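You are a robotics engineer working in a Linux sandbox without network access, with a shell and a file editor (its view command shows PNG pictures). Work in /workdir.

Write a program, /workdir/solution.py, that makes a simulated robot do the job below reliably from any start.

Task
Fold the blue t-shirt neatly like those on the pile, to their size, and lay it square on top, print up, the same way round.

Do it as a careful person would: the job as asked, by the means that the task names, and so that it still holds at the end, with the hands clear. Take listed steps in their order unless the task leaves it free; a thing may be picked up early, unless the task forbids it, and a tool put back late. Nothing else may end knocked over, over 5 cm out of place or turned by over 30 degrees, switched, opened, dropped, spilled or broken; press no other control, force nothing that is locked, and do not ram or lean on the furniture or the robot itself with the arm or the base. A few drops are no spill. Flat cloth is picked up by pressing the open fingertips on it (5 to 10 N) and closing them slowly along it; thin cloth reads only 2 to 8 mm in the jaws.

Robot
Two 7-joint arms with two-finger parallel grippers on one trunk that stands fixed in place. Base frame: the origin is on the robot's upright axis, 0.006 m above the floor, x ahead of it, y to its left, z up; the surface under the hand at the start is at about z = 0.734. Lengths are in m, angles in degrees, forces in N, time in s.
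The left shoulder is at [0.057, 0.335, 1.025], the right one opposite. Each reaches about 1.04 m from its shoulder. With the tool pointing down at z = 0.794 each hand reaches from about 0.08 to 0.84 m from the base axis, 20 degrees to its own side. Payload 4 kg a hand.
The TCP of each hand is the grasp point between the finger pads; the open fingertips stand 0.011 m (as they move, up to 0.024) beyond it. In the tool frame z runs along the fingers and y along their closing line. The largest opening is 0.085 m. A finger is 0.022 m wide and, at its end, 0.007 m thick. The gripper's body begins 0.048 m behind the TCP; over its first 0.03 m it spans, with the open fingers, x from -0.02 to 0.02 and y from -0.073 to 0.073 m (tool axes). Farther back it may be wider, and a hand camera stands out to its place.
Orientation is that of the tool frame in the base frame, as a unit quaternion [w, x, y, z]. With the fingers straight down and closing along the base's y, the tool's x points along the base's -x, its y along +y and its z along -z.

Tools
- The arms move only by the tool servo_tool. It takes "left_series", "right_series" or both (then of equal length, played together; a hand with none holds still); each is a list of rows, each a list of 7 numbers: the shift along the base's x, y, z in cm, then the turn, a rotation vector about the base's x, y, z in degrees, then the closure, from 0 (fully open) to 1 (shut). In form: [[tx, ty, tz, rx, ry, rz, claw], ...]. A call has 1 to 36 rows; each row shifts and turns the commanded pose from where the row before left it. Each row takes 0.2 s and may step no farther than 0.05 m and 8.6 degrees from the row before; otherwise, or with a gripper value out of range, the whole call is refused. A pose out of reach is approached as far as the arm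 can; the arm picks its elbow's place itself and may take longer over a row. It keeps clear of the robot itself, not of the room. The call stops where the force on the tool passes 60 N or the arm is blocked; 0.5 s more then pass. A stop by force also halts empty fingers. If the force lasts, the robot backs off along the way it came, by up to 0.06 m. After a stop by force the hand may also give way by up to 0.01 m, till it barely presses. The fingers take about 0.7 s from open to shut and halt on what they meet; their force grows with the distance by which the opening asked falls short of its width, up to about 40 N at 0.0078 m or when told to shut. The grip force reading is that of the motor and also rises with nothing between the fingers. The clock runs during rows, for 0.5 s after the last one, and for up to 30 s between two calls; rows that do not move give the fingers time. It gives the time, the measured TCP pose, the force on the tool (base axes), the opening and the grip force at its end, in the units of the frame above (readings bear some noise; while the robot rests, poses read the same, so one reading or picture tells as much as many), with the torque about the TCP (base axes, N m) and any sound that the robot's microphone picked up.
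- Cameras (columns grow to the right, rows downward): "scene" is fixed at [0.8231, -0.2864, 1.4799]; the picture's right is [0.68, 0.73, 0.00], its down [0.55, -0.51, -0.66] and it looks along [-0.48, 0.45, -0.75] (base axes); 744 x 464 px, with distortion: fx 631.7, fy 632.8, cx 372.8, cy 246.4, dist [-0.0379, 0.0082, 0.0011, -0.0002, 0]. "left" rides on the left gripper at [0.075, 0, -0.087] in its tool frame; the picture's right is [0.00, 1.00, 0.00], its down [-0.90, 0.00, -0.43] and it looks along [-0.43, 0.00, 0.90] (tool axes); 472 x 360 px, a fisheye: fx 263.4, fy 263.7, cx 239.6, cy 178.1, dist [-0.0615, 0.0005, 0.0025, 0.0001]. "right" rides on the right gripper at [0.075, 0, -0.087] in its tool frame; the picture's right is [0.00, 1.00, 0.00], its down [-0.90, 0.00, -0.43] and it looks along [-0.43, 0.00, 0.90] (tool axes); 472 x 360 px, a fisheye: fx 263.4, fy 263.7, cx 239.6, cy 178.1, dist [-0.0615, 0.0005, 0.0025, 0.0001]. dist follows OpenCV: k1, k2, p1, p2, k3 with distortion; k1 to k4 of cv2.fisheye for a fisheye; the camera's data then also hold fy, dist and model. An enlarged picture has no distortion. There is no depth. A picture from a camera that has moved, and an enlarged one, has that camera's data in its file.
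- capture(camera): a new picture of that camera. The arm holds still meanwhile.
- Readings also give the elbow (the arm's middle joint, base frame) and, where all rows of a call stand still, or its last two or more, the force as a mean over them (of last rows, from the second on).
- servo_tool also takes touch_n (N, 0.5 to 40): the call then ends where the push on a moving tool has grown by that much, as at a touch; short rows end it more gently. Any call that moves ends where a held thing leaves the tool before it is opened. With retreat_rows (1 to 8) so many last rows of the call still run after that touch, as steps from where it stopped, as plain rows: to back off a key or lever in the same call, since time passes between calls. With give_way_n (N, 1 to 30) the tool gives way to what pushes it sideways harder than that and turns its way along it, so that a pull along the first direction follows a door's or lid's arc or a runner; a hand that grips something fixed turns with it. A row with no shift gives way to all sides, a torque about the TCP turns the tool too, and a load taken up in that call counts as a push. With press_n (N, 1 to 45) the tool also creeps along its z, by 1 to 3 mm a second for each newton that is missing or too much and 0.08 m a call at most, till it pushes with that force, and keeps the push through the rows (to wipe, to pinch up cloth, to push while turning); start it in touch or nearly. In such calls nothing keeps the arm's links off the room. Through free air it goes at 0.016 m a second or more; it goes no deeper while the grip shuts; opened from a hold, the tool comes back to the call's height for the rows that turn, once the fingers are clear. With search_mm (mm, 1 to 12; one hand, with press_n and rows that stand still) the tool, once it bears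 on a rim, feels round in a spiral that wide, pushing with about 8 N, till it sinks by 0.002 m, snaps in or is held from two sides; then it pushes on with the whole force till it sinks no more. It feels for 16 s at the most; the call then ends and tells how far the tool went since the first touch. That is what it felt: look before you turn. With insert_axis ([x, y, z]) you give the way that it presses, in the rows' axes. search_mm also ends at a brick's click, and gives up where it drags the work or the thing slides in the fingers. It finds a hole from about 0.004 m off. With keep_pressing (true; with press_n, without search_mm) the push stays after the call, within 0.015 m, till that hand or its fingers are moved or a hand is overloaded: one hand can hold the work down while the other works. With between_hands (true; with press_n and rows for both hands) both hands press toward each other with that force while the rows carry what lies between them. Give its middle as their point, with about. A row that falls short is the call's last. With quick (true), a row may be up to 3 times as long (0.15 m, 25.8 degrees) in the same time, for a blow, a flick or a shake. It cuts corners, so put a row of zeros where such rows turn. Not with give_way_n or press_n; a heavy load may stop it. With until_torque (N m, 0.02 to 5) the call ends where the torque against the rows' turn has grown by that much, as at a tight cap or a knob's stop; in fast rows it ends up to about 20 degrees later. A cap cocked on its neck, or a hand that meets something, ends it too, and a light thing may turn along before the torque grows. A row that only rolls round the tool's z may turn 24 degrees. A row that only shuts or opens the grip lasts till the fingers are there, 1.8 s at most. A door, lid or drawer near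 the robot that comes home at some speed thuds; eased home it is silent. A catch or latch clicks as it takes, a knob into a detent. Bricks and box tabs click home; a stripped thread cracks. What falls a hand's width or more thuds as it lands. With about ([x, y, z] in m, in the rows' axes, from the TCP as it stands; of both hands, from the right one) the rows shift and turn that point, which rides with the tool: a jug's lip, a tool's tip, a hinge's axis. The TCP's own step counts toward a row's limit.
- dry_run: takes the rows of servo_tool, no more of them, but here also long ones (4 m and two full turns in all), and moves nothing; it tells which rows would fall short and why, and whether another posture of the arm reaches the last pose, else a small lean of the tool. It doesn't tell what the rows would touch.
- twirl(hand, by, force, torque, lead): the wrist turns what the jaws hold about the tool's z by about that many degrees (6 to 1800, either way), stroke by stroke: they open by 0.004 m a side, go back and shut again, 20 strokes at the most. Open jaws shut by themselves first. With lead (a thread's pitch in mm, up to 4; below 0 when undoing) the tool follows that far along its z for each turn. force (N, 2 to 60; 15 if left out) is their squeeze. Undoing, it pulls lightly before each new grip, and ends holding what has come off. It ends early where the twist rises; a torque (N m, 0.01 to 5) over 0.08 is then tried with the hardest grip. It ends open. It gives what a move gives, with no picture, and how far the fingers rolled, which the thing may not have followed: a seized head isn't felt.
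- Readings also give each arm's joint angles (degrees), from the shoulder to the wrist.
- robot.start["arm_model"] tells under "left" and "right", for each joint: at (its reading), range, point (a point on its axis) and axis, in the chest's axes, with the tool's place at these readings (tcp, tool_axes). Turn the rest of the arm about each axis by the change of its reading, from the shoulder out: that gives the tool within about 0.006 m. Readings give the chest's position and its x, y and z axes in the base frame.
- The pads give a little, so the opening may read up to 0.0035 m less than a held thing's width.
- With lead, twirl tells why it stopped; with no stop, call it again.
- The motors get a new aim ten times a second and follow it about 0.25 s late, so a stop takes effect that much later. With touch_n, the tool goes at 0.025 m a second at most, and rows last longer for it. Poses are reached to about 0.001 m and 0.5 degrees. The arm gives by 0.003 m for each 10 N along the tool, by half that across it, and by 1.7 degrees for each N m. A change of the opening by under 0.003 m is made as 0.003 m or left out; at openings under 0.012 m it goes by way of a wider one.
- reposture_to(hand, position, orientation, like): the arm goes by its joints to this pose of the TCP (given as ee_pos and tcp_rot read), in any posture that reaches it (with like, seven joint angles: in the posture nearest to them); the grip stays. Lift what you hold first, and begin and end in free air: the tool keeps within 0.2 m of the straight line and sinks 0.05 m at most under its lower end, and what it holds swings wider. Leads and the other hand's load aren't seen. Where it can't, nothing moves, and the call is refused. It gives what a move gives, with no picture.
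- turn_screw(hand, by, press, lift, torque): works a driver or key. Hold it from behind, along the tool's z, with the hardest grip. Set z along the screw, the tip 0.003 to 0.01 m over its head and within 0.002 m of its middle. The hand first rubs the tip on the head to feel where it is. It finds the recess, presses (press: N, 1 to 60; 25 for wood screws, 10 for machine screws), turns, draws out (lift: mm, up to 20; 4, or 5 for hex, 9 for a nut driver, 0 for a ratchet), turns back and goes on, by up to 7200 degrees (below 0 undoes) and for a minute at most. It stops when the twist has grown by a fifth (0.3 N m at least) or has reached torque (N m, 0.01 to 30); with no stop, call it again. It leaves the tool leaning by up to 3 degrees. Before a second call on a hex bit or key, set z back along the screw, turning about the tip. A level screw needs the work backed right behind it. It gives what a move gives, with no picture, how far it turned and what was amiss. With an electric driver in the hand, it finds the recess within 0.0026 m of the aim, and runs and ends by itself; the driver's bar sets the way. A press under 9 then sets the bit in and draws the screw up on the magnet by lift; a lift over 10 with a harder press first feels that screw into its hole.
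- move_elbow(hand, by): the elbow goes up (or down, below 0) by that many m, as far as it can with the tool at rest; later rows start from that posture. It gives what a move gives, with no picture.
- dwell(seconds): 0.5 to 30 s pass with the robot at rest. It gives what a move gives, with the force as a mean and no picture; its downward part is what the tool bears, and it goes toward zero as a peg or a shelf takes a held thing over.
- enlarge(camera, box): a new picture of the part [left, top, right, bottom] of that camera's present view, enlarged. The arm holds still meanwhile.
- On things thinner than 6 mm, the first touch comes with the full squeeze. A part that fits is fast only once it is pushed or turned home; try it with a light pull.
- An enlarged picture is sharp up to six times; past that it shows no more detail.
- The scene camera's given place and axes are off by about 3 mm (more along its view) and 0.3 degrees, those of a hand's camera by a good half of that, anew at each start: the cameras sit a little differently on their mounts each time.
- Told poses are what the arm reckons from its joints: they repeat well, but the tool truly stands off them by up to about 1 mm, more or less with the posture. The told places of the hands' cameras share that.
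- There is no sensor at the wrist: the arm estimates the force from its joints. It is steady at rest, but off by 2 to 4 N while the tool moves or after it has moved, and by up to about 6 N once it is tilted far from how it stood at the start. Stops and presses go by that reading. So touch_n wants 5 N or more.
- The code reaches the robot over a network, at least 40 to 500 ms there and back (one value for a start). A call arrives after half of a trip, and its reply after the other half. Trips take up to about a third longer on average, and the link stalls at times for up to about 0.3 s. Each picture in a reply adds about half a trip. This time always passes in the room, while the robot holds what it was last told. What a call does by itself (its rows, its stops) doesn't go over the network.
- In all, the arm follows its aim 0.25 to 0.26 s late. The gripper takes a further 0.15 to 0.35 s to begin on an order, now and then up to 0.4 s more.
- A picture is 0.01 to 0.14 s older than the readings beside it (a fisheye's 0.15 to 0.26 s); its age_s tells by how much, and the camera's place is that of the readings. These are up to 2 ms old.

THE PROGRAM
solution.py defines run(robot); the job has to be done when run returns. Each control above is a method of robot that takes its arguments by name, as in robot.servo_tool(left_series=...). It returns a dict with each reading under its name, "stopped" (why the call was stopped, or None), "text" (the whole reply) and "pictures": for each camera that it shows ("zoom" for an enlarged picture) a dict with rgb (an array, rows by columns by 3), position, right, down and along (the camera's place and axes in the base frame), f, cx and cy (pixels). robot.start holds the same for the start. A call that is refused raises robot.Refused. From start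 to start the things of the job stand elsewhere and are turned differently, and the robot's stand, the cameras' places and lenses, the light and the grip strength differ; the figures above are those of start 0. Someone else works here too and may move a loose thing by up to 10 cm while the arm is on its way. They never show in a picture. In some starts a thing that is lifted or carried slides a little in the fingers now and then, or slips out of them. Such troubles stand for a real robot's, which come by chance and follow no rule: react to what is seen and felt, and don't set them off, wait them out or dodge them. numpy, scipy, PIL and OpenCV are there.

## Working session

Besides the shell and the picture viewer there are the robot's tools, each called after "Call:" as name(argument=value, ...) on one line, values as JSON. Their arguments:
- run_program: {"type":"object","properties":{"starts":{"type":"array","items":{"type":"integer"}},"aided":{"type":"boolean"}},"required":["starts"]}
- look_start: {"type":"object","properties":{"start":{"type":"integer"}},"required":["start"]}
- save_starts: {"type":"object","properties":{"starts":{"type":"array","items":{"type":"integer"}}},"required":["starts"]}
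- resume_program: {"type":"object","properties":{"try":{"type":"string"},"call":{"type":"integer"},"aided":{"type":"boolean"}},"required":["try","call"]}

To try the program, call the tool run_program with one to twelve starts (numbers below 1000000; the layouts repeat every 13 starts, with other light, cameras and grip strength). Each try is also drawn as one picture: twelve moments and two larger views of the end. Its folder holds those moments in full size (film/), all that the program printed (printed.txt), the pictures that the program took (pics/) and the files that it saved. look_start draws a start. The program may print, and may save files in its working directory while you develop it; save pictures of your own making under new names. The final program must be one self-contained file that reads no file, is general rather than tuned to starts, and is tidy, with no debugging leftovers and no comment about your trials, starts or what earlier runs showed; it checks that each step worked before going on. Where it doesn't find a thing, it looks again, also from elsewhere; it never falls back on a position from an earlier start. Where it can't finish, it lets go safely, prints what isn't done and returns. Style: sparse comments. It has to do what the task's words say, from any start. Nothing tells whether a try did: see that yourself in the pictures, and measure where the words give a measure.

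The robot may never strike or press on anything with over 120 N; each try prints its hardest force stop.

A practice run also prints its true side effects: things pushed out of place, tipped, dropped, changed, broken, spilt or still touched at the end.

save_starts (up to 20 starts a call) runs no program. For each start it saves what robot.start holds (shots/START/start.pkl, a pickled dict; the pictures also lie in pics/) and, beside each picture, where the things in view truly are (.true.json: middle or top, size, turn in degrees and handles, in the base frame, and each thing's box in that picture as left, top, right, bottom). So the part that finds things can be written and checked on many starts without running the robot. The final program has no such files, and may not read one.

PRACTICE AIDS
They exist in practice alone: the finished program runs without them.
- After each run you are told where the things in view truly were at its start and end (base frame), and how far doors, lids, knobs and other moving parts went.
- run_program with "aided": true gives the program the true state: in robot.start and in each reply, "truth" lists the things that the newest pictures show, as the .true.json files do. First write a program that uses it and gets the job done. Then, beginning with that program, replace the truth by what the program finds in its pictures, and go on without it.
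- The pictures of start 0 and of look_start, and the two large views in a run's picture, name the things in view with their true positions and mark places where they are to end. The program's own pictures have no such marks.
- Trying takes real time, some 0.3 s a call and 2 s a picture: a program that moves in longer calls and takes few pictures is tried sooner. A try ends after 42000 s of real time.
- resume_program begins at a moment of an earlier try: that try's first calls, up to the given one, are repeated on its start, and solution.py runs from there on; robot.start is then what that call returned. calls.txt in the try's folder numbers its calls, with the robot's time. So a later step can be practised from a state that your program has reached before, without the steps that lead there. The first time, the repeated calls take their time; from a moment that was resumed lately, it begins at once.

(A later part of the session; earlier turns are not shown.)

```bash
cd /workdir && for s in 356 1045 1058 1136 2618 1069 2683; do echo "== $s"; awk '/^shirt/{n++} /^strip/{printf "%d rounds; ",n; n=0; f=1} f&&/^(strip|parcel|pinch|sag|laid|stack|work)/{printf "%s | ",$0} /^FAILED/{print; f=0}' runs/032_start$s/log.txt | tr -s ' '; done; sed -i 's/\[i:i+4\]/[i:i+5]/' dev/fin.py; python3 dev/fin.py 032 260 356 1045 1058 1136 2618 2683
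```

```text
== 356
5 rounds; strip [-6.709 0.432 0.168 0.866] | work 78 | pinch 0 r off 0.0 lean 0 w 4.0 g 9 | pinch 0 l off -0.4 lean 6 w 6.5 g 9 | parcel [0.011 0.003] -10.0 [0.234 0.18 0.822] | FAILED the shirt is not folded to the pile's size
11 rounds; strip [-10.667 0.43 0.172 0.866] | work 78 | pinch 0 r off 2.4 lean 1 w 6.0 g 11 | pinch 0 l off -0.6 lean 6 w 5.3 g 24 | parcel [ 0.002 -0. ] -3.1 [0.233 0.178 0.88 ] | stack 286 0.065 | pinch 0 l off -0.1 lean -1 w 7.3 g 19 | pinch 0 r off -1.8 lean 11 w 5.3 g 16 | sag left 0.098 -0.005 | laid [ 0.03 0.897 8. 0.014 -0.012] | FAILED the print does not show smoothly on top
== 1045
9 rounds; strip [-10.54 0.435 0.168 0.869] | work 84 | pinch 0 r off 2.2 lean 1 w 5.2 g 19 | pinch 0 l off -0.8 lean 6 w 3.2 g 39 | parcel [-0.001 -0.001] -0.4 [0.234 0.175 0.904] | stack 245 0.067 | pinch 0 l off -1.2 lean -1 w 5.6 g 25 | pinch 0 r off -1.3 lean 10 w 6.4 g 16 | sag left 0.086 -0.0166 | laid [ 0.04 0.749 -9. 0.05 0.01 ] | FAILED the print does not show smoothly on top
7 rounds; strip [-7.948 0.433 0.168 0.874] | work 95 | pinch 0 r off 0.9 lean 1 w 6.4 g 7 | pinch 0 l off -0.8 lean 6 w 4.4 g 11 | parcel [-0.005 -0.001] 0.2 [0.229 0.174 0.894] | stack 242 0.062 | pinch 0 l off -0.8 lean -1 w 7.6 g 11 | pinch 0 r off -1.1 lean 10 w 6.0 g 10 | sag left 0.124 0.0213 | laid [ 0.08 0.903 3. 0.012 -0.014] | FAILED the print does not show smoothly on top
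== 1058
5 rounds; strip [-10.299 0.434 0.17 0.878] | work 100 | pinch 0 r off -1.1 lean 1 w 5.3 g 25 | pinch 0 l off 0.2 lean 7 w 4.1 g 43 | parcel [ 0.001 -0.001] -3.5 [0.245 0.18 0.897] | stack 275 0.078 | pinch 0 l off -1.8 lean -1 w 7.9 g 22 | pinch 0 r off -2.6 lean 11 w 6.7 g 26 | sag left 0.088 -0.0158 | laid [ 0.026 0.868 13. 0.046 -0.014] | FAILED the print does not show smoothly on top
9 rounds; strip [-11.129 0.437 0.171 0.872] | work 15 | pinch 0 r off -0.8 lean 0 w 6.5 g 13 | pinch 0 l off 5.1 lean -0 w 6.7 g 34 | parcel [-0.006 -0.003] -2.9 [0.247 0.178 0.886] | stack 265 0.078 | pinch 0 l off -2.1 lean -1 w 6.5 g 12 | pinch 0 r off -3.0 lean 10 w 5.5 g 30 | sag left 0.07 -0.0338 | laid [ 0.027 0.82 11. 0.05 -0.018] | FAILED the print does not show smoothly on top
== 1136
5 rounds; strip [-13.511 0.438 0.168 0.872] | work 109 | pinch 0 r off 3.0 lean 1 w 6.4 g 8 | pinch 0 l off -0.8 lean 7 w 4.8 g 30 | parcel [ 0.021 -0.006] -6.5 [0.226 0.181 0.903] | stack 422 0.062 | pinch 0 l off -1.2 lean -1 w 6.8 g 8 | pinch 0 r off -1.9 lean 15 w 5.2 g 7 | sag left 0.07 -0.0325 | laid [ 0.033 0. -20. -0.05 -0.05 ] | FAILED the print does not show smoothly on top
7 rounds; strip [-13.85 0.434 0.168 0.873] | work 15 | pinch 0 r off 1.9 lean 0 w 6.8 g 20 | pinch 0 l off 5.1 lean -0 w 6.8 g 8 | parcel [ 0. -0.003] -7.8 [0.226 0.178 0.917] | stack 368 0.062 | pinch 0 l off -1.3 lean -1 w 6.0 g 7 | pinch 0 r off -1.4 lean 13 w 4.4 g 30 | sag left 0.08 -0.0225 | laid [ 0.048 0.868 5. 0.012 -0.006] | FAILED the print does not show smoothly on top
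== 2618
7 rounds; strip [-9.196 0.441 0.172 0.852] | work 24 | pinch 0 r off -0.2 lean 0 w 5.5 g 5 | pinch 0 l off 4.6 lean 2 w 6.9 g 12 | parcel [-0.003 -0.002] -2.7 [0.246 0.183 0.862] | stack 272 0.078 | pinch 0 l off -2.9 lean -1 w 6.4 g 19 | pinch 0 r off -2.8 lean 11 w 5.5 g 11 | sag left 0.092 -0.0108 | laid [ 0.088 0.911 -3. 0.03 0.008] | FAILED the print does not show smoothly on top
8 rounds; strip [-13.178 0.439 0.169 0.851] | work 14 | pinch 0 r off 1.6 lean 0 w 5.3 g 11 | pinch 0 l off 4.6 lean -0 w 5.5 g 31 | parcel [ 0.003 -0.004] -7.6 [0.237 0.178 0.849] | FAILED the shirt is not folded to the pile's size
== 1069
8 rounds; strip [-3.949 0.432 0.168 0.937] | work 267 | pinch 0 r off 0.3 lean 27 w 3.2 g 10 | pinch 0 l off -0.3 lean 10 w 4.8 g 16 | parcel [-0.001 -0.004] 3.0 [0.242 0.175 0.9 ] | stack 272 0.078 | pinch 0 l off -2.5 lean 7 w 6.8 g 19 | pinch 0 r off -1.1 lean 5 w 8.0 g 30 | sag right 0.098 -0.0041 | laid [ 0.042 0.9 12. 0.05 -0.036] | FAILED the print does not show smoothly on top
9 rounds; strip [-2.557 0.439 0.167 0.825] | FAILED the sides are not folded to the pile's width
== 2683
6 rounds; strip [-1.266 0.437 0.183 0.944] | work 6 | pinch 0 r off -0.3 lean -0 w 3.1 g 6 | pinch 0 l off -0.5 lean -0 w 3.7 g 19 | parcel [-0.003 0.003] 0.7 [0.252 0.185 0.91 ] | stack 143 0.078 | pinch 0 l off -3.2 lean 2 w 7.1 g 14 | pinch 0 r off -1.6 lean -0 w 9.3 g 20 | sag right 0.106 0.0023 | laid [ 0.014 0.956 -2. 0.018 -0.008] | 
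```

View /workdir/v/m.png

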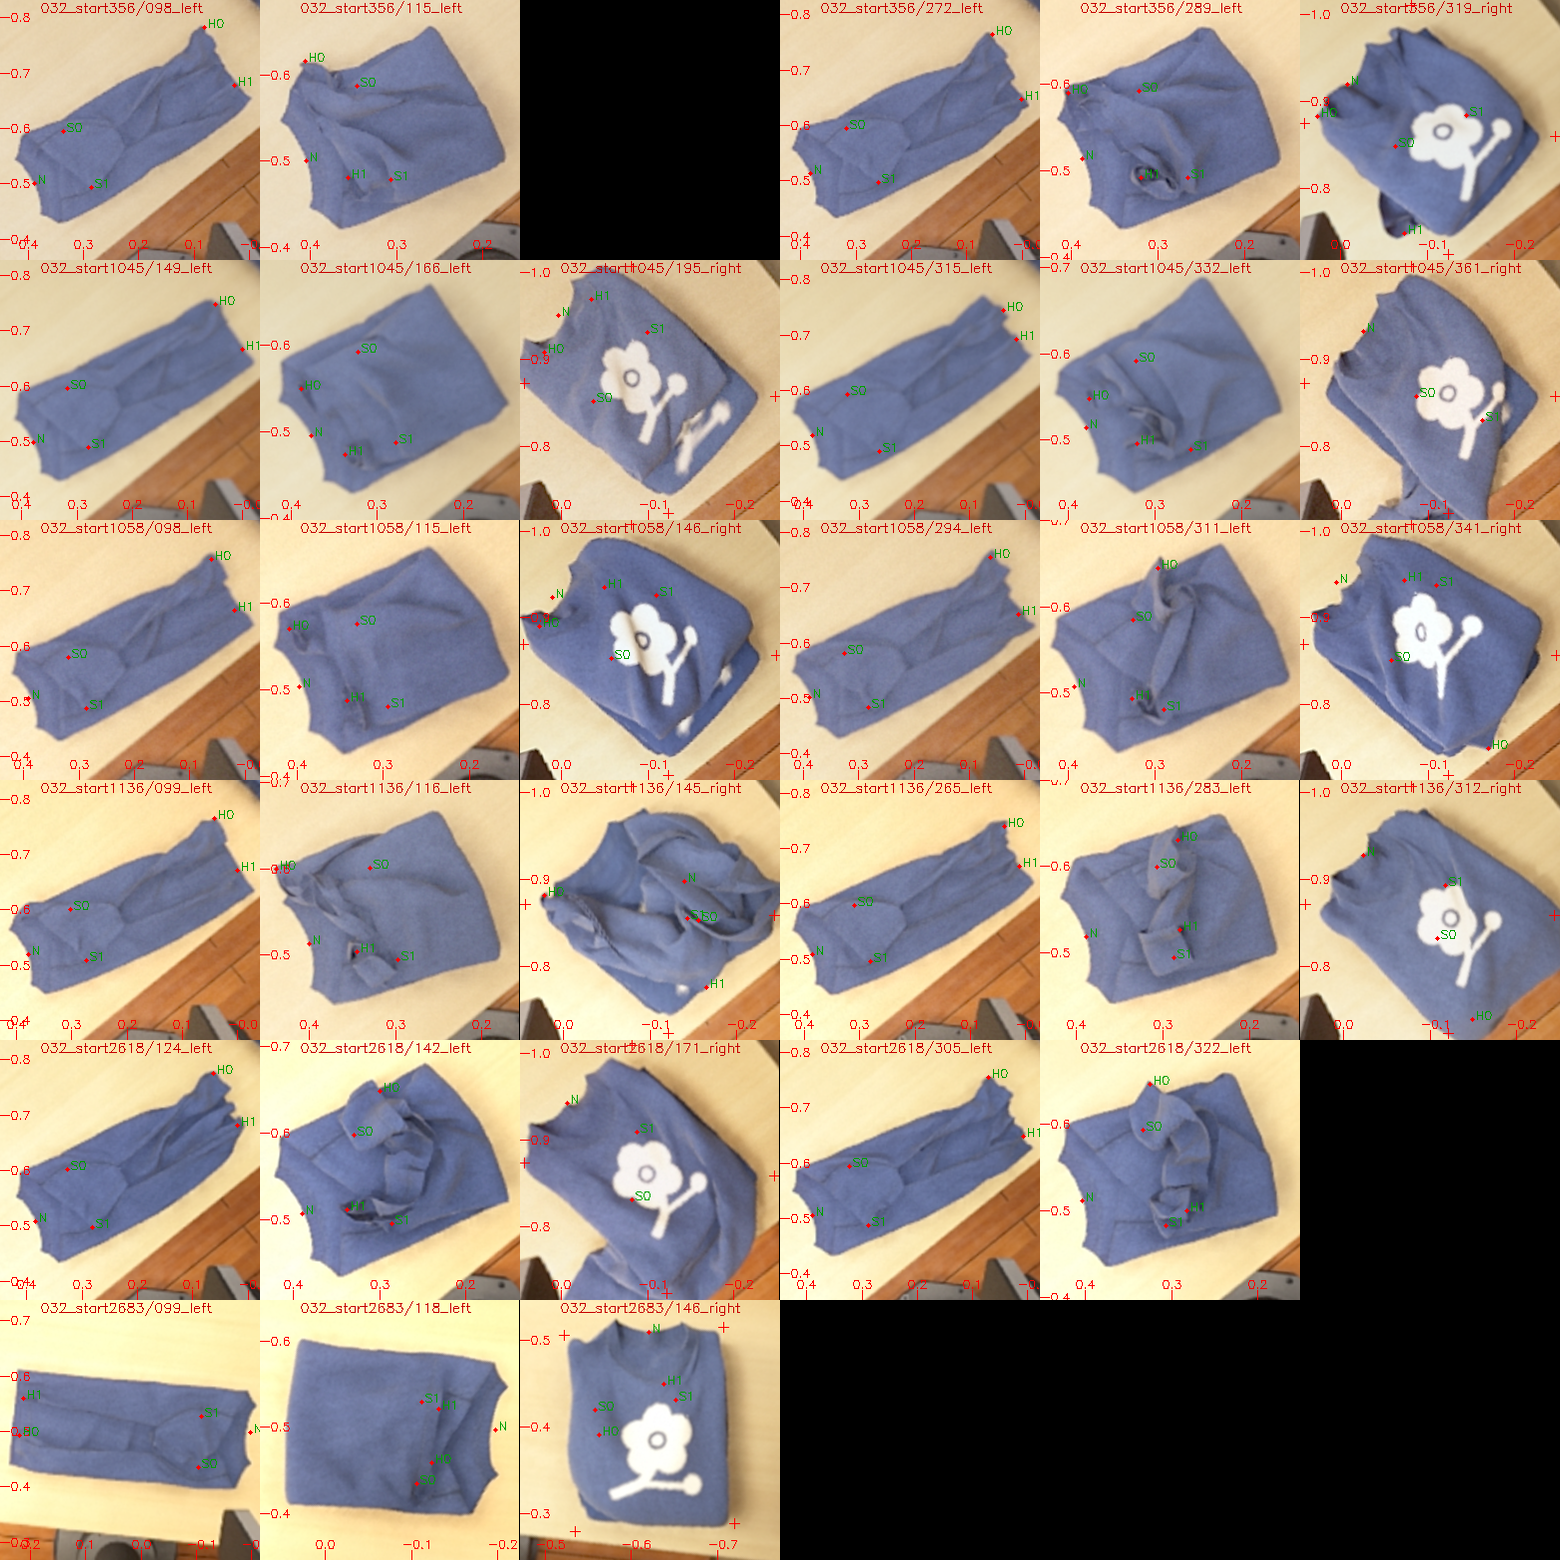

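```bash
cd /workdir && ls && ls runs | tail -8 && wc -l src/*.py && diff -r src dev/src_027 | head -300
```

```text
build.sh
dev
pics
runs
shots
solution.py
src
start0
v
032_start1045
032_start1058
032_start1069
032_start1136
032_start2605
032_start2618
032_start2683
032_start356
  314 src/a_see.py
  389 src/b_move.py
  465 src/c_job.py
 1168 total
diff -r src/b_move.py dev/src_027/b_move.py
182c182
<                           0.5 * track.dip * strain[:, grab], (held - held[:, [grab]]) / track.play,
---
>                           (held - held[:, [grab]]) / track.play,
diff -r src/c_job.py dev/src_027/c_job.py
79d78
<         """The place to work at; it is mirrored where only the left hand reaches the far sleeve."""
85,87c84
<         if dist(self.bench.world(SPREAD[1]), self.rig.arms["right"].shoulder[:2]) > 1.03:
<             self.bench = Frame(self.bench.world([-0.02, 0.055]), self.table.angle - 10)
<             self.bench.y = -self.bench.y
---
>         require(dist(self.bench.world(SPREAD[1]), self.rig.arms["right"].shoulder[:2]) < 1.03, "the table is out of reach")
137c134
<         turn = wrap(heading(-self.bench.y) - heading(out)) * np.clip(np.arange(len(points)) / 2 - 0.5, 0, 1)
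---
>         turn = wrap(self.bench.angle - 90 - heading(out)) * np.clip(np.arange(len(points)) / 2 - 0.5, 0, 1)
205c202
<         rim, bonus, left = shirt.rim, 0.0003 * shirt.sharpness, left_of(self.bench.x)
---
>         rim, bonus = shirt.rim, 0.0003 * shirt.sharpness
207,208c204
<         ends = np.unravel_index((spans + bonus + bonus[:, None]).argmax(), spans.shape)
<         ends = sorted(ends, key=lambda i: -rim[i] @ left)
---
>         ends = sorted(np.unravel_index((spans + bonus + bonus[:, None]).argmax(), spans.shape), key=lambda i: -rim[i, 1])
210c206
<         goals = self.bench.world([0.09, 0.03]) + np.outer([0.5, -0.5], (dist(*grips) + 0.015) * left)
---
>         goals = self.bench.world([0.09, 0.03] + np.outer([0.5, -0.5], [0, dist(*grips) + 0.015]))
215c211
<         """Hang the shirt from one side and lay that side far, with the collar towards the bench's -y."""
---
>         """Hang the shirt from one side and lay that side far, with the collar to the right."""
217,218c213,214
<         grips, path = shirt.world(shirt.grips(side)), self.path_over_edge(goals.mean(0), 0.42, 0.22)
<         return shirt.x @ self.bench.y < 0.25 and self.spread(grips, heading(side * shirt.y), goals, path, 15, True)
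---
>         return shirt.x[1] < 0.25 and self.spread(shirt.world(shirt.grips(side)), heading(side * shirt.y), goals,
>                                                  self.path_over_edge(goals.mean(0), 0.42, 0.22), 15, True)
257c253
<         middle, along = shirt.world([NECK[0] / 2, 0]), np.sign(shirt.x @ self.table.y) * self.table.y
---
>         middle = shirt.world([NECK[0] / 2, 0])
261c257
<         berth = Frame(middle - drag * self.table.x - NECK[0] / 2 * along, heading(along))
---
>         berth = Frame(middle - drag * self.table.x + NECK[0] / 2 * self.table.y, self.table.angle - 90)
288,289c284,285
<         crease, near, tracks = strip.length / 2 - length, -np.sign(strip.y[0]), []
<         for rank, side in ((2, -near), (1, near)):
---
>         crease, tracks = strip.length / 2 - length, []
>         for rank, side in ((2, 1), (1, -1)):
311c307
<         goal = Frame(self.pile.world([0.001, shift + 0.002]), self.pile.angle)
---
>         goal = Frame(self.pile.world([0.002, shift]), self.pile.angle)
355,358c351,353
<     def sag(self, grips):
<         """How far to its right the held shirt hangs, by the lower corner that the far hand sees against the table."""
<         near, far = sorted(HANDS, key=lambda h: grips[h][0])
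<         frame = Frame((grips[near] + grips[far])[:2] / 2, heading(grips[far] - grips[near]))
---
>     def sag(self, left, right):
>         """How far to the right the shirt hangs from two points, by its lower corner against the table."""
>         frame = Frame((left + right)[:2] / 2, heading(right - left))
360c355
<         red = self.rig.view(far, grips[far][2] / 3).red[cells(frame.world(grid))]
---
>         red = self.rig.view("right", right[2] / 3).red[cells(frame.world(grid))]
362,364c357,358
<         beyond = grid[cloth.argmin(), 0, 0] - self.pile.width / 2 - 0.011
<         print("sag", far, round(grid[cloth.argmin(), 0, 0], 3), round(beyond, 4))  # dev
<         return -SIDE[far] * np.clip(beyond, -0.01, 0.01) if cloth[0] else 0
---
>         print("sag", round(grid[cloth.argmin(), 0, 0], 3), round(grid[cloth.argmin(), 0, 0] - self.pile.width / 2 - 0.011, 4))  # dev
>         return np.clip(grid[cloth.argmin(), 0, 0] - self.pile.width / 2 - 0.011, -0.01, 0.01) if cloth[0] else 0
380c374
<         sag = self.sag({h: steps[h][5].point for h in HANDS})
---
>         sag = self.sag(*(steps[h][5].point for h in HANDS))
```

```bash
cd /workdir && cat src/c_job.py
```

```text
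# ---------------------------------------------------------------- the job

EASY, AWKWARD = 80, 1000              # costs of a plan
SPREAD = np.array([[0.14, 0.2], [0.215, -0.118]])   # where hem corner and sleeve of the far side go on the bench


def require(condition, complaint):
    if not condition:
        raise Failure(complaint)


def fold_track(start, end, land, tilt, fetched=None, skew=0, **grip):
    """An edge carried over in an arc, after being dragged to its start if it is fetched from elsewhere."""
    out, t = unit(start - end), np.linspace(0, np.pi, 7)
    share = (1 - np.cos(t)) / 2 * 0.6 + 0.4 * t / np.pi
    points = np.c_[start + share[:, None] * (end - start), 0.4 * dist(start, end) * np.sin(t) + land * share]
    if fetched is not None:
        points = np.vstack([np.r_[fetched, 0], np.r_[fetched, 0.008], np.r_[start, 0.012], points[1:]])
        share = np.r_[0, 0, share]
    return Track(points, heading(out) + skew, turn=-2 * skew * share, tilt=np.outer(tilt * share, out), edge=True,
                 away=np.r_[-0.035 * towards(heading(out) - skew), 0.002], **grip)


class Job:
    def __init__(self, robot):
        self.rig = Rig(robot)
        self.rest = {h: np.array([0.38, 0.2 * SIDE[h], 1.27, 180, 25, 0, 0]) for h in HANDS}
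        self.table = self.pile = self.bench = None
        self.top = 0.04               # nominal until the pile has been touched
        self.home = None              # where the pile belongs, if it had to be moved
        self.over_pile = False
        self.downhill = np.zeros(2)   # points to the part of the shirt that last hung lowest

    def park(self):
        self.rig.travel(self.rest)
        for hand in HANDS:
            self.rig.raise_elbow(hand)

    def step_aside(self, hand):
        y = 0.55 if hand == "left" else -0.35
        self.rig.travel({hand: np.array([0.55, y, 1.25, 180, 25, -10 * SIDE[hand], 0])})

    # ------------------------------------------------------------ finding things

    def overview(self, lean):
        rig = self.rig
        for hand in sorted(HANDS, key=lambda h: SIDE[h] * rig.aim[h][1]):
            self.rest[hand][4] = lean
            if not rig.reposture(hand, self.rest[hand]):
                rig.travel({hand: self.rest[hand]})
        rig.robot.dwell(seconds=0.5)
        return [rig.view("right"), rig.view("left")]

    def spot_pile(self, views):
        for view in itertools.chain(views, map(self.rig.view, ["scene"])):
            found = view.garments(self.table.mask)
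            piles = [p for p in map(Parcel, found) if area(p.motif) > 0.003 and p.fullness > 0.7]
            if piles:
                return max(piles, key=lambda p: area(p.motif))
        return None

    def survey(self):
        """Finds the table and the pile, and feels how high they are."""
        rig, views = self.rig, []
        for lean in (25, 42):
            views = self.overview(lean) + views
            self.table = rig.table = Table(views)
            self.pile = self.spot_pile(views)
            if self.pile and views[0].seen[grow(self.pile.mask, 0.06)].all():
                break
        require(self.pile, "the pile was not found")
        cloth = np.any([patch for view in views for patch in view.garments(self.table.mask)] + [self.pile.mask], 0)
        free = places(grow(self.table.mask, -0.07) & ~grow(cloth, 0.13))
        rig.z = rig.feel("left", free[np.argmin(dist(free, [0.5, 0.2]))], 0.04)
        self.locate_pile()
        self.top = rig.feel("right", self.pile.origin, 0.08) - rig.z

    def choose_bench(self):
        """The place to work at; it is mirrored where only the left hand reaches the far sleeve."""
        low = self.table.local(self.pile.rim)[:, 1].max()
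        v = min(max(self.table.local([0.6, 0])[1], low + 0.28), self.table.left - 0.32)
        edge = self.table.world([0, v])[0]
        u = max(np.clip(0.265, 0.52 - edge, 0.78 - edge), 0.24)
        self.bench = Frame(self.table.world([u, v]), self.table.angle)
        if dist(self.bench.world(SPREAD[1]), self.rig.arms["right"].shoulder[:2]) > 1.03:
            self.bench = Frame(self.bench.world([-0.02, 0.055]), self.table.angle - 10)
            self.bench.y = -self.bench.y
        self.rest["left"][:2] = 0.49, max(self.bench.origin[1], 0.08)
        self.rest["left"][4] = 37 + heading([0.63, self.bench.origin[0] - 0.78])
        self.rest["right"][:2] = 0.5, min(self.rest["left"][1] - 0.33, -0.12)
        self.park()

    def parcel_at(self, hand, xy, height, roughly=None):
        """A folded shirt seen from above; if it isn't where expected, it is sought from higher up."""
        self.step_aside(OTHER[hand])
        for distance in (0.3, 0.45, 0.3):
            found = self.rig.look(hand, xy, height, distance).garments(grow(self.table.mask, 0.02))
            if found:
                parcel = Parcel(min(found, key=lambda g: dist(places(g).mean(0), xy)), roughly)
                if dist(parcel.origin, xy) < 0.06:
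                    return parcel
                xy = parcel.origin
        raise Failure("no folded shirt is in view")

    def locate_pile(self, shift=0):
        pile = self.parcel_at("right", self.pile.world([0, shift]), self.top - 0.012)
        print("pile", np.r_[self.top, pile.origin, pile.angle, pile.length, pile.width, pile.fullness])  # dev
        if pile.motif.any() and pile.fullness > 0.85:
            self.pile = pile
        return self.pile is pile

    def find(self, height=0.005):
        """The shirt's patch, from the first camera that shows all of it."""
        parts = []
        for camera in ("left", "right", "scene"):
            view = self.rig.view(camera, height)
            eye = np.array(view.pic["position"])
            hidden = fill(eye[:2] + (self.pile.rim - eye[:2]) * (eye[2] - view.z) / (eye[2] - self.rig.z - self.top))
            for patch in view.garments(grow(self.table.mask, 0.04) & ~grow(self.pile.mask | hidden, 0.015))[:1]:
                if area(grow(patch, 0.004) & ~view.seen) < 0.0002:
                    return patch
                parts.append(patch)
        require(parts, "the shirt was not found")
        return max(parts, key=area)

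    def pinchable(self, points):
        return (grow(self.table.mask, 0.006) & ~grow(self.pile.mask, 0.028))[cells(points)]

    # ------------------------------------------------------------ spreading

    def plan_trail(self, hand, point, out, centre):
        """Up from a point over the shirt's centre, then down along the bench."""
        path = np.array([[0, 0.18, 0.58], [-0.05, 0.23, 0.5], [-0.06, 0.1, 0.36], [-0.05, -0.08, 0.17],
                         [-0.035, -0.18, 0.04], [-0.03, -0.21, 0.008]])
        points = np.vstack([point, np.r_[(point[:2] + centre) / 2, point[2] + 0.15], np.r_[centre, point[2] + 0.42],
                            np.c_[self.bench.world(path[:, :2]), path[:, 2]]])
        turn = wrap(heading(-self.bench.y) - heading(out)) * np.clip(np.arange(len(points)) / 2 - 0.5, 0, 1)
        self.step_aside(OTHER[hand])
        cost, steps = self.rig.plan([Track(points, heading(out) + 90, turn=turn)], [hand])
        print("trail", hand, round(cost))  # dev
        return steps

    def trail(self, steps, first=2):
        self.rig.follow(steps, first, 5, 0.35)
        self.over_pile, self.downhill = False, self.bench.y
        self.rig.shake(steps, 4)
        self.rig.follow(steps, 5, speed=0.35)
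        self.rig.release(steps)
        self.park()

    def draw_out(self, shirt):
        """Hang the shirt from a sleeve or else a sharp tip that hung low, and trail it along the bench."""
        rim = shirt.rim
        merit = sharpness(rim, 4) + shirt.sharpness + 600 * dist(rim, shirt.centre) + 1000 * rim @ self.downhill
        merit += 5000 * self.pinchable(rim)
        for side in shirt.clear_sides():
            merit += 1000 * (dist(rim, shirt.corners(side)[1][0]) < 0.01)
        out = normals(rim, 8)[merit.argmax()]
        xy = rim[merit.argmax()] - 0.016 * out
        hand = "left" if dist(xy, self.rig.arms["left"].shoulder[:2]) < 0.9 or xy[1] > 0 else "right"
        steps = self.plan_trail(hand, np.r_[xy, 0], out, shirt.centre)
        self.rig.pinch(steps)
        self.trail(steps)

    def path_over_edge(self, goal, drop, low):
        """Rows of distance, height and slope of the cloth: down past the table's edge and in over it."""
        edge = -self.table.local(goal)[0]
        out = max(edge - 0.07, 0.2 - goal[0])
        return np.array([[edge + 0.12, drop + 0.11, 90], [out, drop + 0.05, 90], [out, low, 90],
                         [edge + 0.1, 0.75 * low, 50], [-0.06, 0.04, 10], [0, 0.008, 0]])

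    def spread(self, grips, facing, ends, path, spare, edge):
        """Hang the shirt from two points and lay these on `ends`. Tells whether the arms could do that."""
        rig, frame = self.rig, Frame(np.mean(ends, 0), self.bench.angle)
        middle, line, aim = np.mean(grips, 0), grips[0] - grips[1], frame.local(ends)
        swing = wrap(heading(frame.y * aim[0, 1]) - heading(line))
        turn = (swing + wrap(2 * (frame.angle - facing - swing)) / 2) * np.r_[0, 0, 0.3, 0.65, np.ones(len(path))]
        tracks = []
        for side, grip, (ahead, aside) in zip((1, -1), grips, aim):
            points = [np.r_[grip, 0]]
            for share, height in ((0, 0.1), (0.3, 0.45 * path[0, 1]), (0.65, 0.72 * path[0, 1])):
                centre = middle + share * (frame.world([path[0, 0], 0]) - middle)
                half = (1 - share) * dist(line, 0) / 2 + share * abs(aside)
                points.append(np.r_[centre + side * half * towards(heading(line) + share * swing),
                                    height + share * ahead])
            for x, height, slope in path:
                x, height = np.array([x, height]) + ahead * towards(slope)
                points.append(np.r_[frame.world([x, aside]), height])
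            tilt = np.r_[np.zeros(len(points) - 3), 15, 25, 30][:, None] * -frame.x
            tracks.append(Track(points, facing, spare, turn, tilt, edge=edge, away=np.r_[0.03 * frame.x, 0.003]))
        cost, steps = rig.plan(tracks)
        print("spread", round(cost), list(steps), self.pinchable(grips))  # dev
        if cost > AWKWARD or not self.pinchable(grips).all():
            return False
        self.downhill = -frame.x
        rig.pinch(steps)
        rig.follow(steps, 2, 6, 0.3)
        rig.shake(steps, 5)
        rig.follow(steps, 6)
        rig.release(steps)
        self.park()
        return True

    def spread_by_ends(self, shirt):
        rim, bonus, left = shirt.rim, 0.0003 * shirt.sharpness, left_of(self.bench.x)
        spans = dist(rim[:, None], rim)
        ends = np.unravel_index((spans + bonus + bonus[:, None]).argmax(), spans.shape)
        ends = sorted(ends, key=lambda i: -rim[i] @ left)
        grips = rim[ends] - 0.016 * normals(rim, 8)[ends]
        goals = self.bench.world([0.09, 0.03]) + np.outer([0.5, -0.5], (dist(*grips) + 0.015) * left)
        return spans.max() > 0.38 and self.spread(grips, heading(grips[0] - grips[1]) - 90, goals,
                                                  self.path_over_edge(goals.mean(0), 0.28, 0.12), 40, False)

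    def spread_by_side(self, shirt, side):
        """Hang the shirt from one side and lay that side far, with the collar towards the bench's -y."""
        goals = self.bench.world(SPREAD)
        grips, path = shirt.world(shirt.grips(side)), self.path_over_edge(goals.mean(0), 0.42, 0.22)
        return shirt.x @ self.bench.y < 0.25 and self.spread(grips, heading(side * shirt.y), goals, path, 15, True)

    def flatten(self):
        """Spreads the shirt until it lies flat on its print."""
        was_open = by_ends = False
        for count in range(16):
            shirt = Shirt(self.find())
            print("shirt", round(shirt.openness, 2), round(shirt.merit(shirt), 2), shirt.print_up, shirt.clear_sides(), round(shirt.angle))  # dev
            if was_open and not shirt.print_up and shirt.merit(shirt) > (0.88 if count < 10 else 0.8):
                return shirt
            sides = shirt.clear_sides()
            by_side = any(self.spread_by_side(shirt, side) for side in sides)
            by_ends = not sides and not by_ends and self.spread_by_ends(shirt)
            was_open = by_side and shirt.openness > 0.8
            if not by_side and not by_ends:
                self.draw_out(shirt)
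        raise Failure("the shirt could not be spread flat")

    # ------------------------------------------------------------ folding

    def fold(self, tracks, hands=None, closure=HALF):
        cost, steps = self.rig.plan(tracks, hands)
        print("work", round(cost))  # dev
        require(cost < AWKWARD, "a fold is out of reach")
        self.rig.pinch(steps, closure)
        self.rig.follow(steps, speed=0.15)
        self.rig.release(steps, 0.68)
        self.park()

    def fold_side(self, shirt, side, crease, lands, berth=None):
        """The crease is given as slope and offset; with a berth, the shirt is first dragged there by its edge."""
        starts = shirt.grips(side)
        beyond = np.array([-0.006, 0.004] if berth else [0.003, -0.006])
        ends = np.c_[starts[:, 0], 2 * np.polyval(crease, starts[:, 0]) - starts[:, 1] - side * beyond]
        self.fold([fold_track(*(berth or shirt).world([start, end]), land, 30, berth and shirt.world(start),
                              spare=15, play=30) for start, end, land in zip(starts, ends, lands)], closure=0.52)

    def berth(self, shirt):
        """Where both hands reach both ends of the shirt: along the table's edge, close to the pile."""
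        middle, along = shirt.world([NECK[0] / 2, 0]), np.sign(shirt.x @ self.table.y) * self.table.y
        drag = min(self.table.local(middle)[0] - 0.135, middle[0] - 0.5)
        if drag < 0.03:
            return None
        berth = Frame(middle - drag * self.table.x - NECK[0] / 2 * along, heading(along))
        room = berth.local(self.pile.rim)[:, 0].min() - NECK[0] - 0.05
        return Frame(berth.world([np.clip(min(room, berth.origin[1] - 0.22), 0, 0.45 * drag), 0]), berth.angle)

    def fold_sides(self, shirt):
        """Folds both sides in, to a strip as wide as the pile."""
        near, width = -int(np.sign(shirt.y[0])), self.pile.width
        before = self.berth(shirt) or shirt  # dev
        print("berth", np.r_[shirt.local(before.origin), before.angle - shirt.angle])  # dev
        self.fold_side(shirt, near, [0, near * width / 2], (0.009, 0.012), self.berth(shirt))
        shirt = Shirt(self.find())
        p = shirt.local(shirt.rim)
        p = p[(abs(p[:, 0] - 0.2) < 0.16) & (near * p[:, 1] > 0)]
        require(len(p) > 50 and near * shirt.y[0] < 0, "the first side is not folded in")
        crease = np.polyfit(*p.T, 1)
        print("crease", np.r_[before.local(shirt.origin), wrap(shirt.angle - before.angle), np.polyval(crease, [0, 0.4]), np.abs(near * p[:, 1] - width / 2).max()])  # dev
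        require(np.abs(near * p[:, 1] - width / 2).max() < 0.03, "the first side is not folded straight")
        self.fold_side(shirt, -near, crease - [0, near * width], (0.01, 0.017))
        strip = Parcel(self.find(0.008), shirt.angle)
        print("strip", np.r_[wrap(strip.angle - shirt.angle), strip.length, strip.width, strip.fullness])  # dev
        require(abs(strip.width - width) < 0.02 and abs(strip.length - NECK[0]) < 0.03 and strip.fullness > 0.84,
                "the sides are not folded to the pile's width")
        return strip

    def fold_in_half(self, strip):
        """Folds the hem up to the shoulders; turning the shirt over will shorten it to the pile's length."""
        p, length = strip.local(strip.rim), self.pile.length + 0.01
        crease, near, tracks = strip.length / 2 - length, -np.sign(strip.y[0]), []
        for rank, side in ((2, -near), (1, near)):
            hem = np.median(p[(p[:, 0] < 0) & (abs(side * p[:, 1] - 0.05) < 0.025), 0])
            edge = np.median(p[(abs(p[:, 0] - hem - 0.035) < 0.018) & (side * p[:, 1] > 0), 1])
            # Far from its shoulder the right hand must lean, and so takes its corner on the slant.
            reach = dist(strip.world([hem, edge]), self.rig.arms["right"].shoulder[:2])
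            far = np.interp(reach, [0.68, 0.76], [0, 1]) * (rank == 1)
            start = np.array([hem + 0.028 - 0.004 * far, edge - side * (0.016 + 0.008 * far)])
            end = start * [-1, 1] + [2 * crease - 0.012, 0]
            tracks.append(fold_track(*strip.world([start, end]), 0.014, 15, skew=30 * far,
                                     spare=5, play=20, dip=7 - 4 * far, rank=rank))
        self.fold(tracks, HANDS)
        parcel = self.parcel_at("left", strip.world([crease + length / 2, 0]), 0.012, strip.angle)
        print("parcel", strip.local(parcel.origin) - [crease + length / 2, 0], round(wrap(parcel.angle - strip.angle), 1), np.array([parcel.length, parcel.width, parcel.fullness]))  # dev
        require(-0.005 < parcel.length - self.pile.length < 0.03 and abs(parcel.width - self.pile.width) < 0.02
                and parcel.fullness > 0.85, "the shirt is not folded to the pile's size")
        return parcel

    # ------------------------------------------------------------ stacking

    def plan_carry(self, parcel, bite, shift=0):
        """Up, round, down before the pile and on over it, with the pile shifted that far to its left."""
        front, hang, half = parcel.length / 2 - bite, parcel.length - bite, parcel.width / 2 - 0.021
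        goal = Frame(self.pile.world([0.001, shift + 0.002]), self.pile.angle)
        up = [np.r_[parcel.world([front - x * hang, 0]), z * hang]
              for x, z in ((0, 0), (0.05, 0.35), (0.3, 0.8), (0.45, 1.5))]
        down = [np.r_[goal.world([front - x * hang, 0]), self.top + 0.016 + z * hang]
                for x, z in ((1.1, 1.25), (1.1, 0.82), (0.75, 0.68), (0.35, 0.42), (0.08, 0.17), (0, 0))]
        middle = np.vstack([up, np.linspace(up[-1], down[0], 4)[1:-1], down])
        turn = wrap(goal.angle - parcel.angle + 180) * np.r_[np.zeros(len(up)), 1 / 3, 2 / 3, np.ones(len(down))]
        tilt = np.outer(np.r_[np.zeros(len(middle) - 4), 6, 12, 17, 20], -goal.x)
        aside = np.c_[half * towards(parcel.angle + 90 + turn).T, 0 * turn]
        left, right, wipe = middle - aside, middle + aside, np.r_[(bite + 0.008) * goal.x, 0.002]
        right[0, :2] -= 0.005 * parcel.y      # the first pinch draws the cloth to its side
        return self.rig.plan([Track(points, parcel.angle, 5, turn, tilt, play=12, edge=True, dip=7, away=wipe, rank=rank)
                              for rank, points in ((1, left), (2, right))], HANDS)

    def slide_pile(self, shift):
        """Pushes the pile to its left with open fingers; back to the right, they lean and touch only its foot."""
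        rig, pile, way = self.rig, self.pile, np.sign(shift)
        start, end, clear = pile.world(np.outer([-0.045 * way, shift, shift - 0.04 * way] - way * pile.width / 2, [0, 1]))
        farthest, tilt = (start, 0) if way > 0 else (end, -30 * pile.y)
        cost, steps = rig.plan([Track([np.r_[farthest, 0]] * 2, pile.angle, 1, tilt=tilt)], ["right"])
        _, yaw, lean, *_ = steps["right"][1]
        print("slide", round(cost), round(shift, 3), round(yaw - pile.angle), lean)  # dev
        require(cost < EASY, "the pile is out of reach")
        ways = [{"right": rig.pose(np.r_[xy, height], yaw, lean, 0)}
                for xy, height in ((start, CLEAR), (start, 0.002), (end, 0.002), (clear, 0.01), (clear, CLEAR))]
        self.step_aside("left")
        rig.travel(ways[0])
        rig.raise_elbow("right")
        rig.go(ways[1:2], 0.12)
        rig.go(ways[2:3], 0.06)
        rig.move(ways[3:4], 0.12)
        rig.go(ways[3:])

    def fetch_pile(self, parcel, bite):
        """Brings a pile that the left hand cannot reach as near as need be."""
        pile, taken = self.pile, grow(parcel.mask, 0.04)
        shifts = [0] + [s for s in np.arange(0.08, 0.3, 0.04) if self.table.local(pile.world([0, s]))[0] > 0.11
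                        and not taken[cells(pile.rim + s * pile.y)].any()]
        shift = min(shifts, key=lambda s: self.plan_carry(parcel, bite, s)[0] + 700 * s + EASY * (s > 0))
        if shift:
            self.home = self.home or self.pile
            self.slide_pile(shift)
            require(self.locate_pile(shift), "the pile is not clear")

    def sag(self, grips):
        """How far to its right the held shirt hangs, by the lower corner that the far hand sees against the table."""
        near, far = sorted(HANDS, key=lambda h: grips[h][0])
        frame = Frame((grips[near] + grips[far])[:2] / 2, heading(grips[far] - grips[near]))
        grid = np.moveaxis(np.mgrid[0.07:0.15:CELL, -0.04:0.04:CELL], 0, -1)
        red = self.rig.view(far, grips[far][2] / 3).red[cells(frame.world(grid))]
        cloth = (red < 0.5 * np.median(red[-1])).mean(1) > 0.1
        beyond = grid[cloth.argmin(), 0, 0] - self.pile.width / 2 - 0.011
        print("sag", far, round(grid[cloth.argmin(), 0, 0], 3), round(beyond, 4))  # dev
        return -SIDE[far] * np.clip(beyond, -0.01, 0.01) if cloth[0] else 0

    def stack(self, parcel):
        """Takes both shoulders with the hem on them and lays the shirt on the pile, turning it over."""
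        rig = self.rig
        bite = np.clip(2 * parcel.length - NECK[0] + 0.028, 0.062, 0.078)
        require(self.locate_pile(), "the pile is not clear")
        self.fetch_pile(parcel, bite)
        self.park()
        cost, steps = self.plan_carry(parcel, bite)
        print("stack", round(cost), round(bite, 3))  # dev
        print(*[f" {h} " + " ".join(f"{y:.0f}({l[0]:.0f},{l[1]:.0f})" for _, y, l, *_ in s) + "\n" for h, s in steps.items()], end="")  # dev
        require(cost < AWKWARD, "the pile is out of reach")
        rig.pinch(steps, 1 - (bite + 0.006) / (2 * JAW), thick=True)
        rig.follow(steps, 3, 6, 0.18)
        rig.robot.dwell(seconds=0.5)
        sag = self.sag({h: steps[h][5].point for h in HANDS})
        for step in steps["left"][6:] + steps["right"][6:]:
            step.point[:2] += sag * self.pile.y
        self.over_pile = True
        rig.follow(steps, 6, 9, 0.18)
        rig.robot.dwell(seconds=1)
        rig.follow(steps, 9, speed=0.15)
        rig.release(steps, 0.68)
        self.park()

    def inspect(self):
        pile = self.pile
        laid = self.parcel_at("right", pile.origin, self.top + 0.012, pile.angle)
        overhang = (np.abs(pile.local(laid.rim)) - [pile.length / 2, pile.width / 2]).max()
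        fit, angle, shift = pile.compare(laid)
        print("laid", np.r_[overhang, fit, angle, shift])  # dev
        self.park()
        require(fit > 0.92, "the print does not show smoothly on top")
        require(overhang < 0.02 and abs(angle) < 7 and np.abs(shift).max() < 0.022, "the shirt is not square on the pile")

    def return_pile(self):
        self.slide_pile(self.pile.local(self.home.origin)[1])
        self.pile = self.parcel_at("right", self.home.origin, self.top + 0.012, self.pile.angle)
        print("home", self.home.local(self.pile.origin), round(self.pile.angle - self.home.angle, 1))  # dev
        self.park()
        require(dist(self.pile.origin, self.home.origin) < 0.03, "it did not slide as pushed")

    # ------------------------------------------------------------ starting over

    def put_down(self):
        """Leaves what is held, on the bench unless it lies already, and brings the hands to rest."""
        rig = self.rig
        carrier = next((h for h in HANDS if rig.holds(h) and rig.aim[h][2] > rig.z + 0.15), None)
        rig.move([{h: rig.shifted(h, closure=min(rig.aim[h][6], 0.65)) for h in HANDS if h != carrier}])
        rise = over(rig.z + 0.22, min(rig.aim[h][2] for h in HANDS))
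        rig.part({h: rig.shifted(h, rise * (rig.aim[h][2] < rig.z + 0.4) * UP) for h in HANDS})
        if carrier:
            xy = rig.aim[carrier][:2]
            self.trail(self.plan_trail(carrier, np.r_[xy, 0], -self.bench.y, self.bench.origin), 3)
        self.park()

    def take_back(self):
        """Lifts the shirt off the pile, where it is felt to lie."""
        self.step_aside("left")
        for xy in self.pile.world([[0.06, 0.03], [0.05, -0.04], [-0.04, 0.03]]):
            height = self.rig.feel("right", xy, self.top + 0.07) - self.rig.z
            print("felt", height - self.top)  # dev
            if height > self.top + 0.002:
                steps = self.plan_trail("right", np.r_[xy, height], self.pile.x, xy - 0.05 * self.pile.x)
                self.rig.pinch(steps)
                self.trail(steps)
                break
        self.over_pile = False

    def attempt(self):
        if self.bench is None:
            self.survey()
        if self.over_pile:
            self.take_back()
        self.locate_pile()
        self.choose_bench()
        self.stack(self.fold_in_half(self.fold_sides(self.flatten())))
        self.inspect()

    def persist(self, task, times):
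        """Tries a task until it succeeds; otherwise tells what went wrong last."""
        rig, troubles = self.rig, (Failure, ValueError, self.rig.robot.Refused)
        for _ in range(times):
            try:
                return task()
            except troubles as trouble:
                reason = str(trouble)
                print("FAILED", reason)  # dev
            try:
                self.put_down()
            except troubles:
                rig.move([{h: rig.shifted(h, closure=HALF) for h in HANDS}])
        return reason


def run(robot):
    job = Job(robot)
    if reason := job.persist(job.attempt, 5):
        print(f"Not done: the shirt does not lie neatly folded on the pile ({reason}).")
    if job.home and (reason := job.persist(job.return_pile, 3)):
        print(f"Not done: the pile is not back in its place ({reason}).")
```

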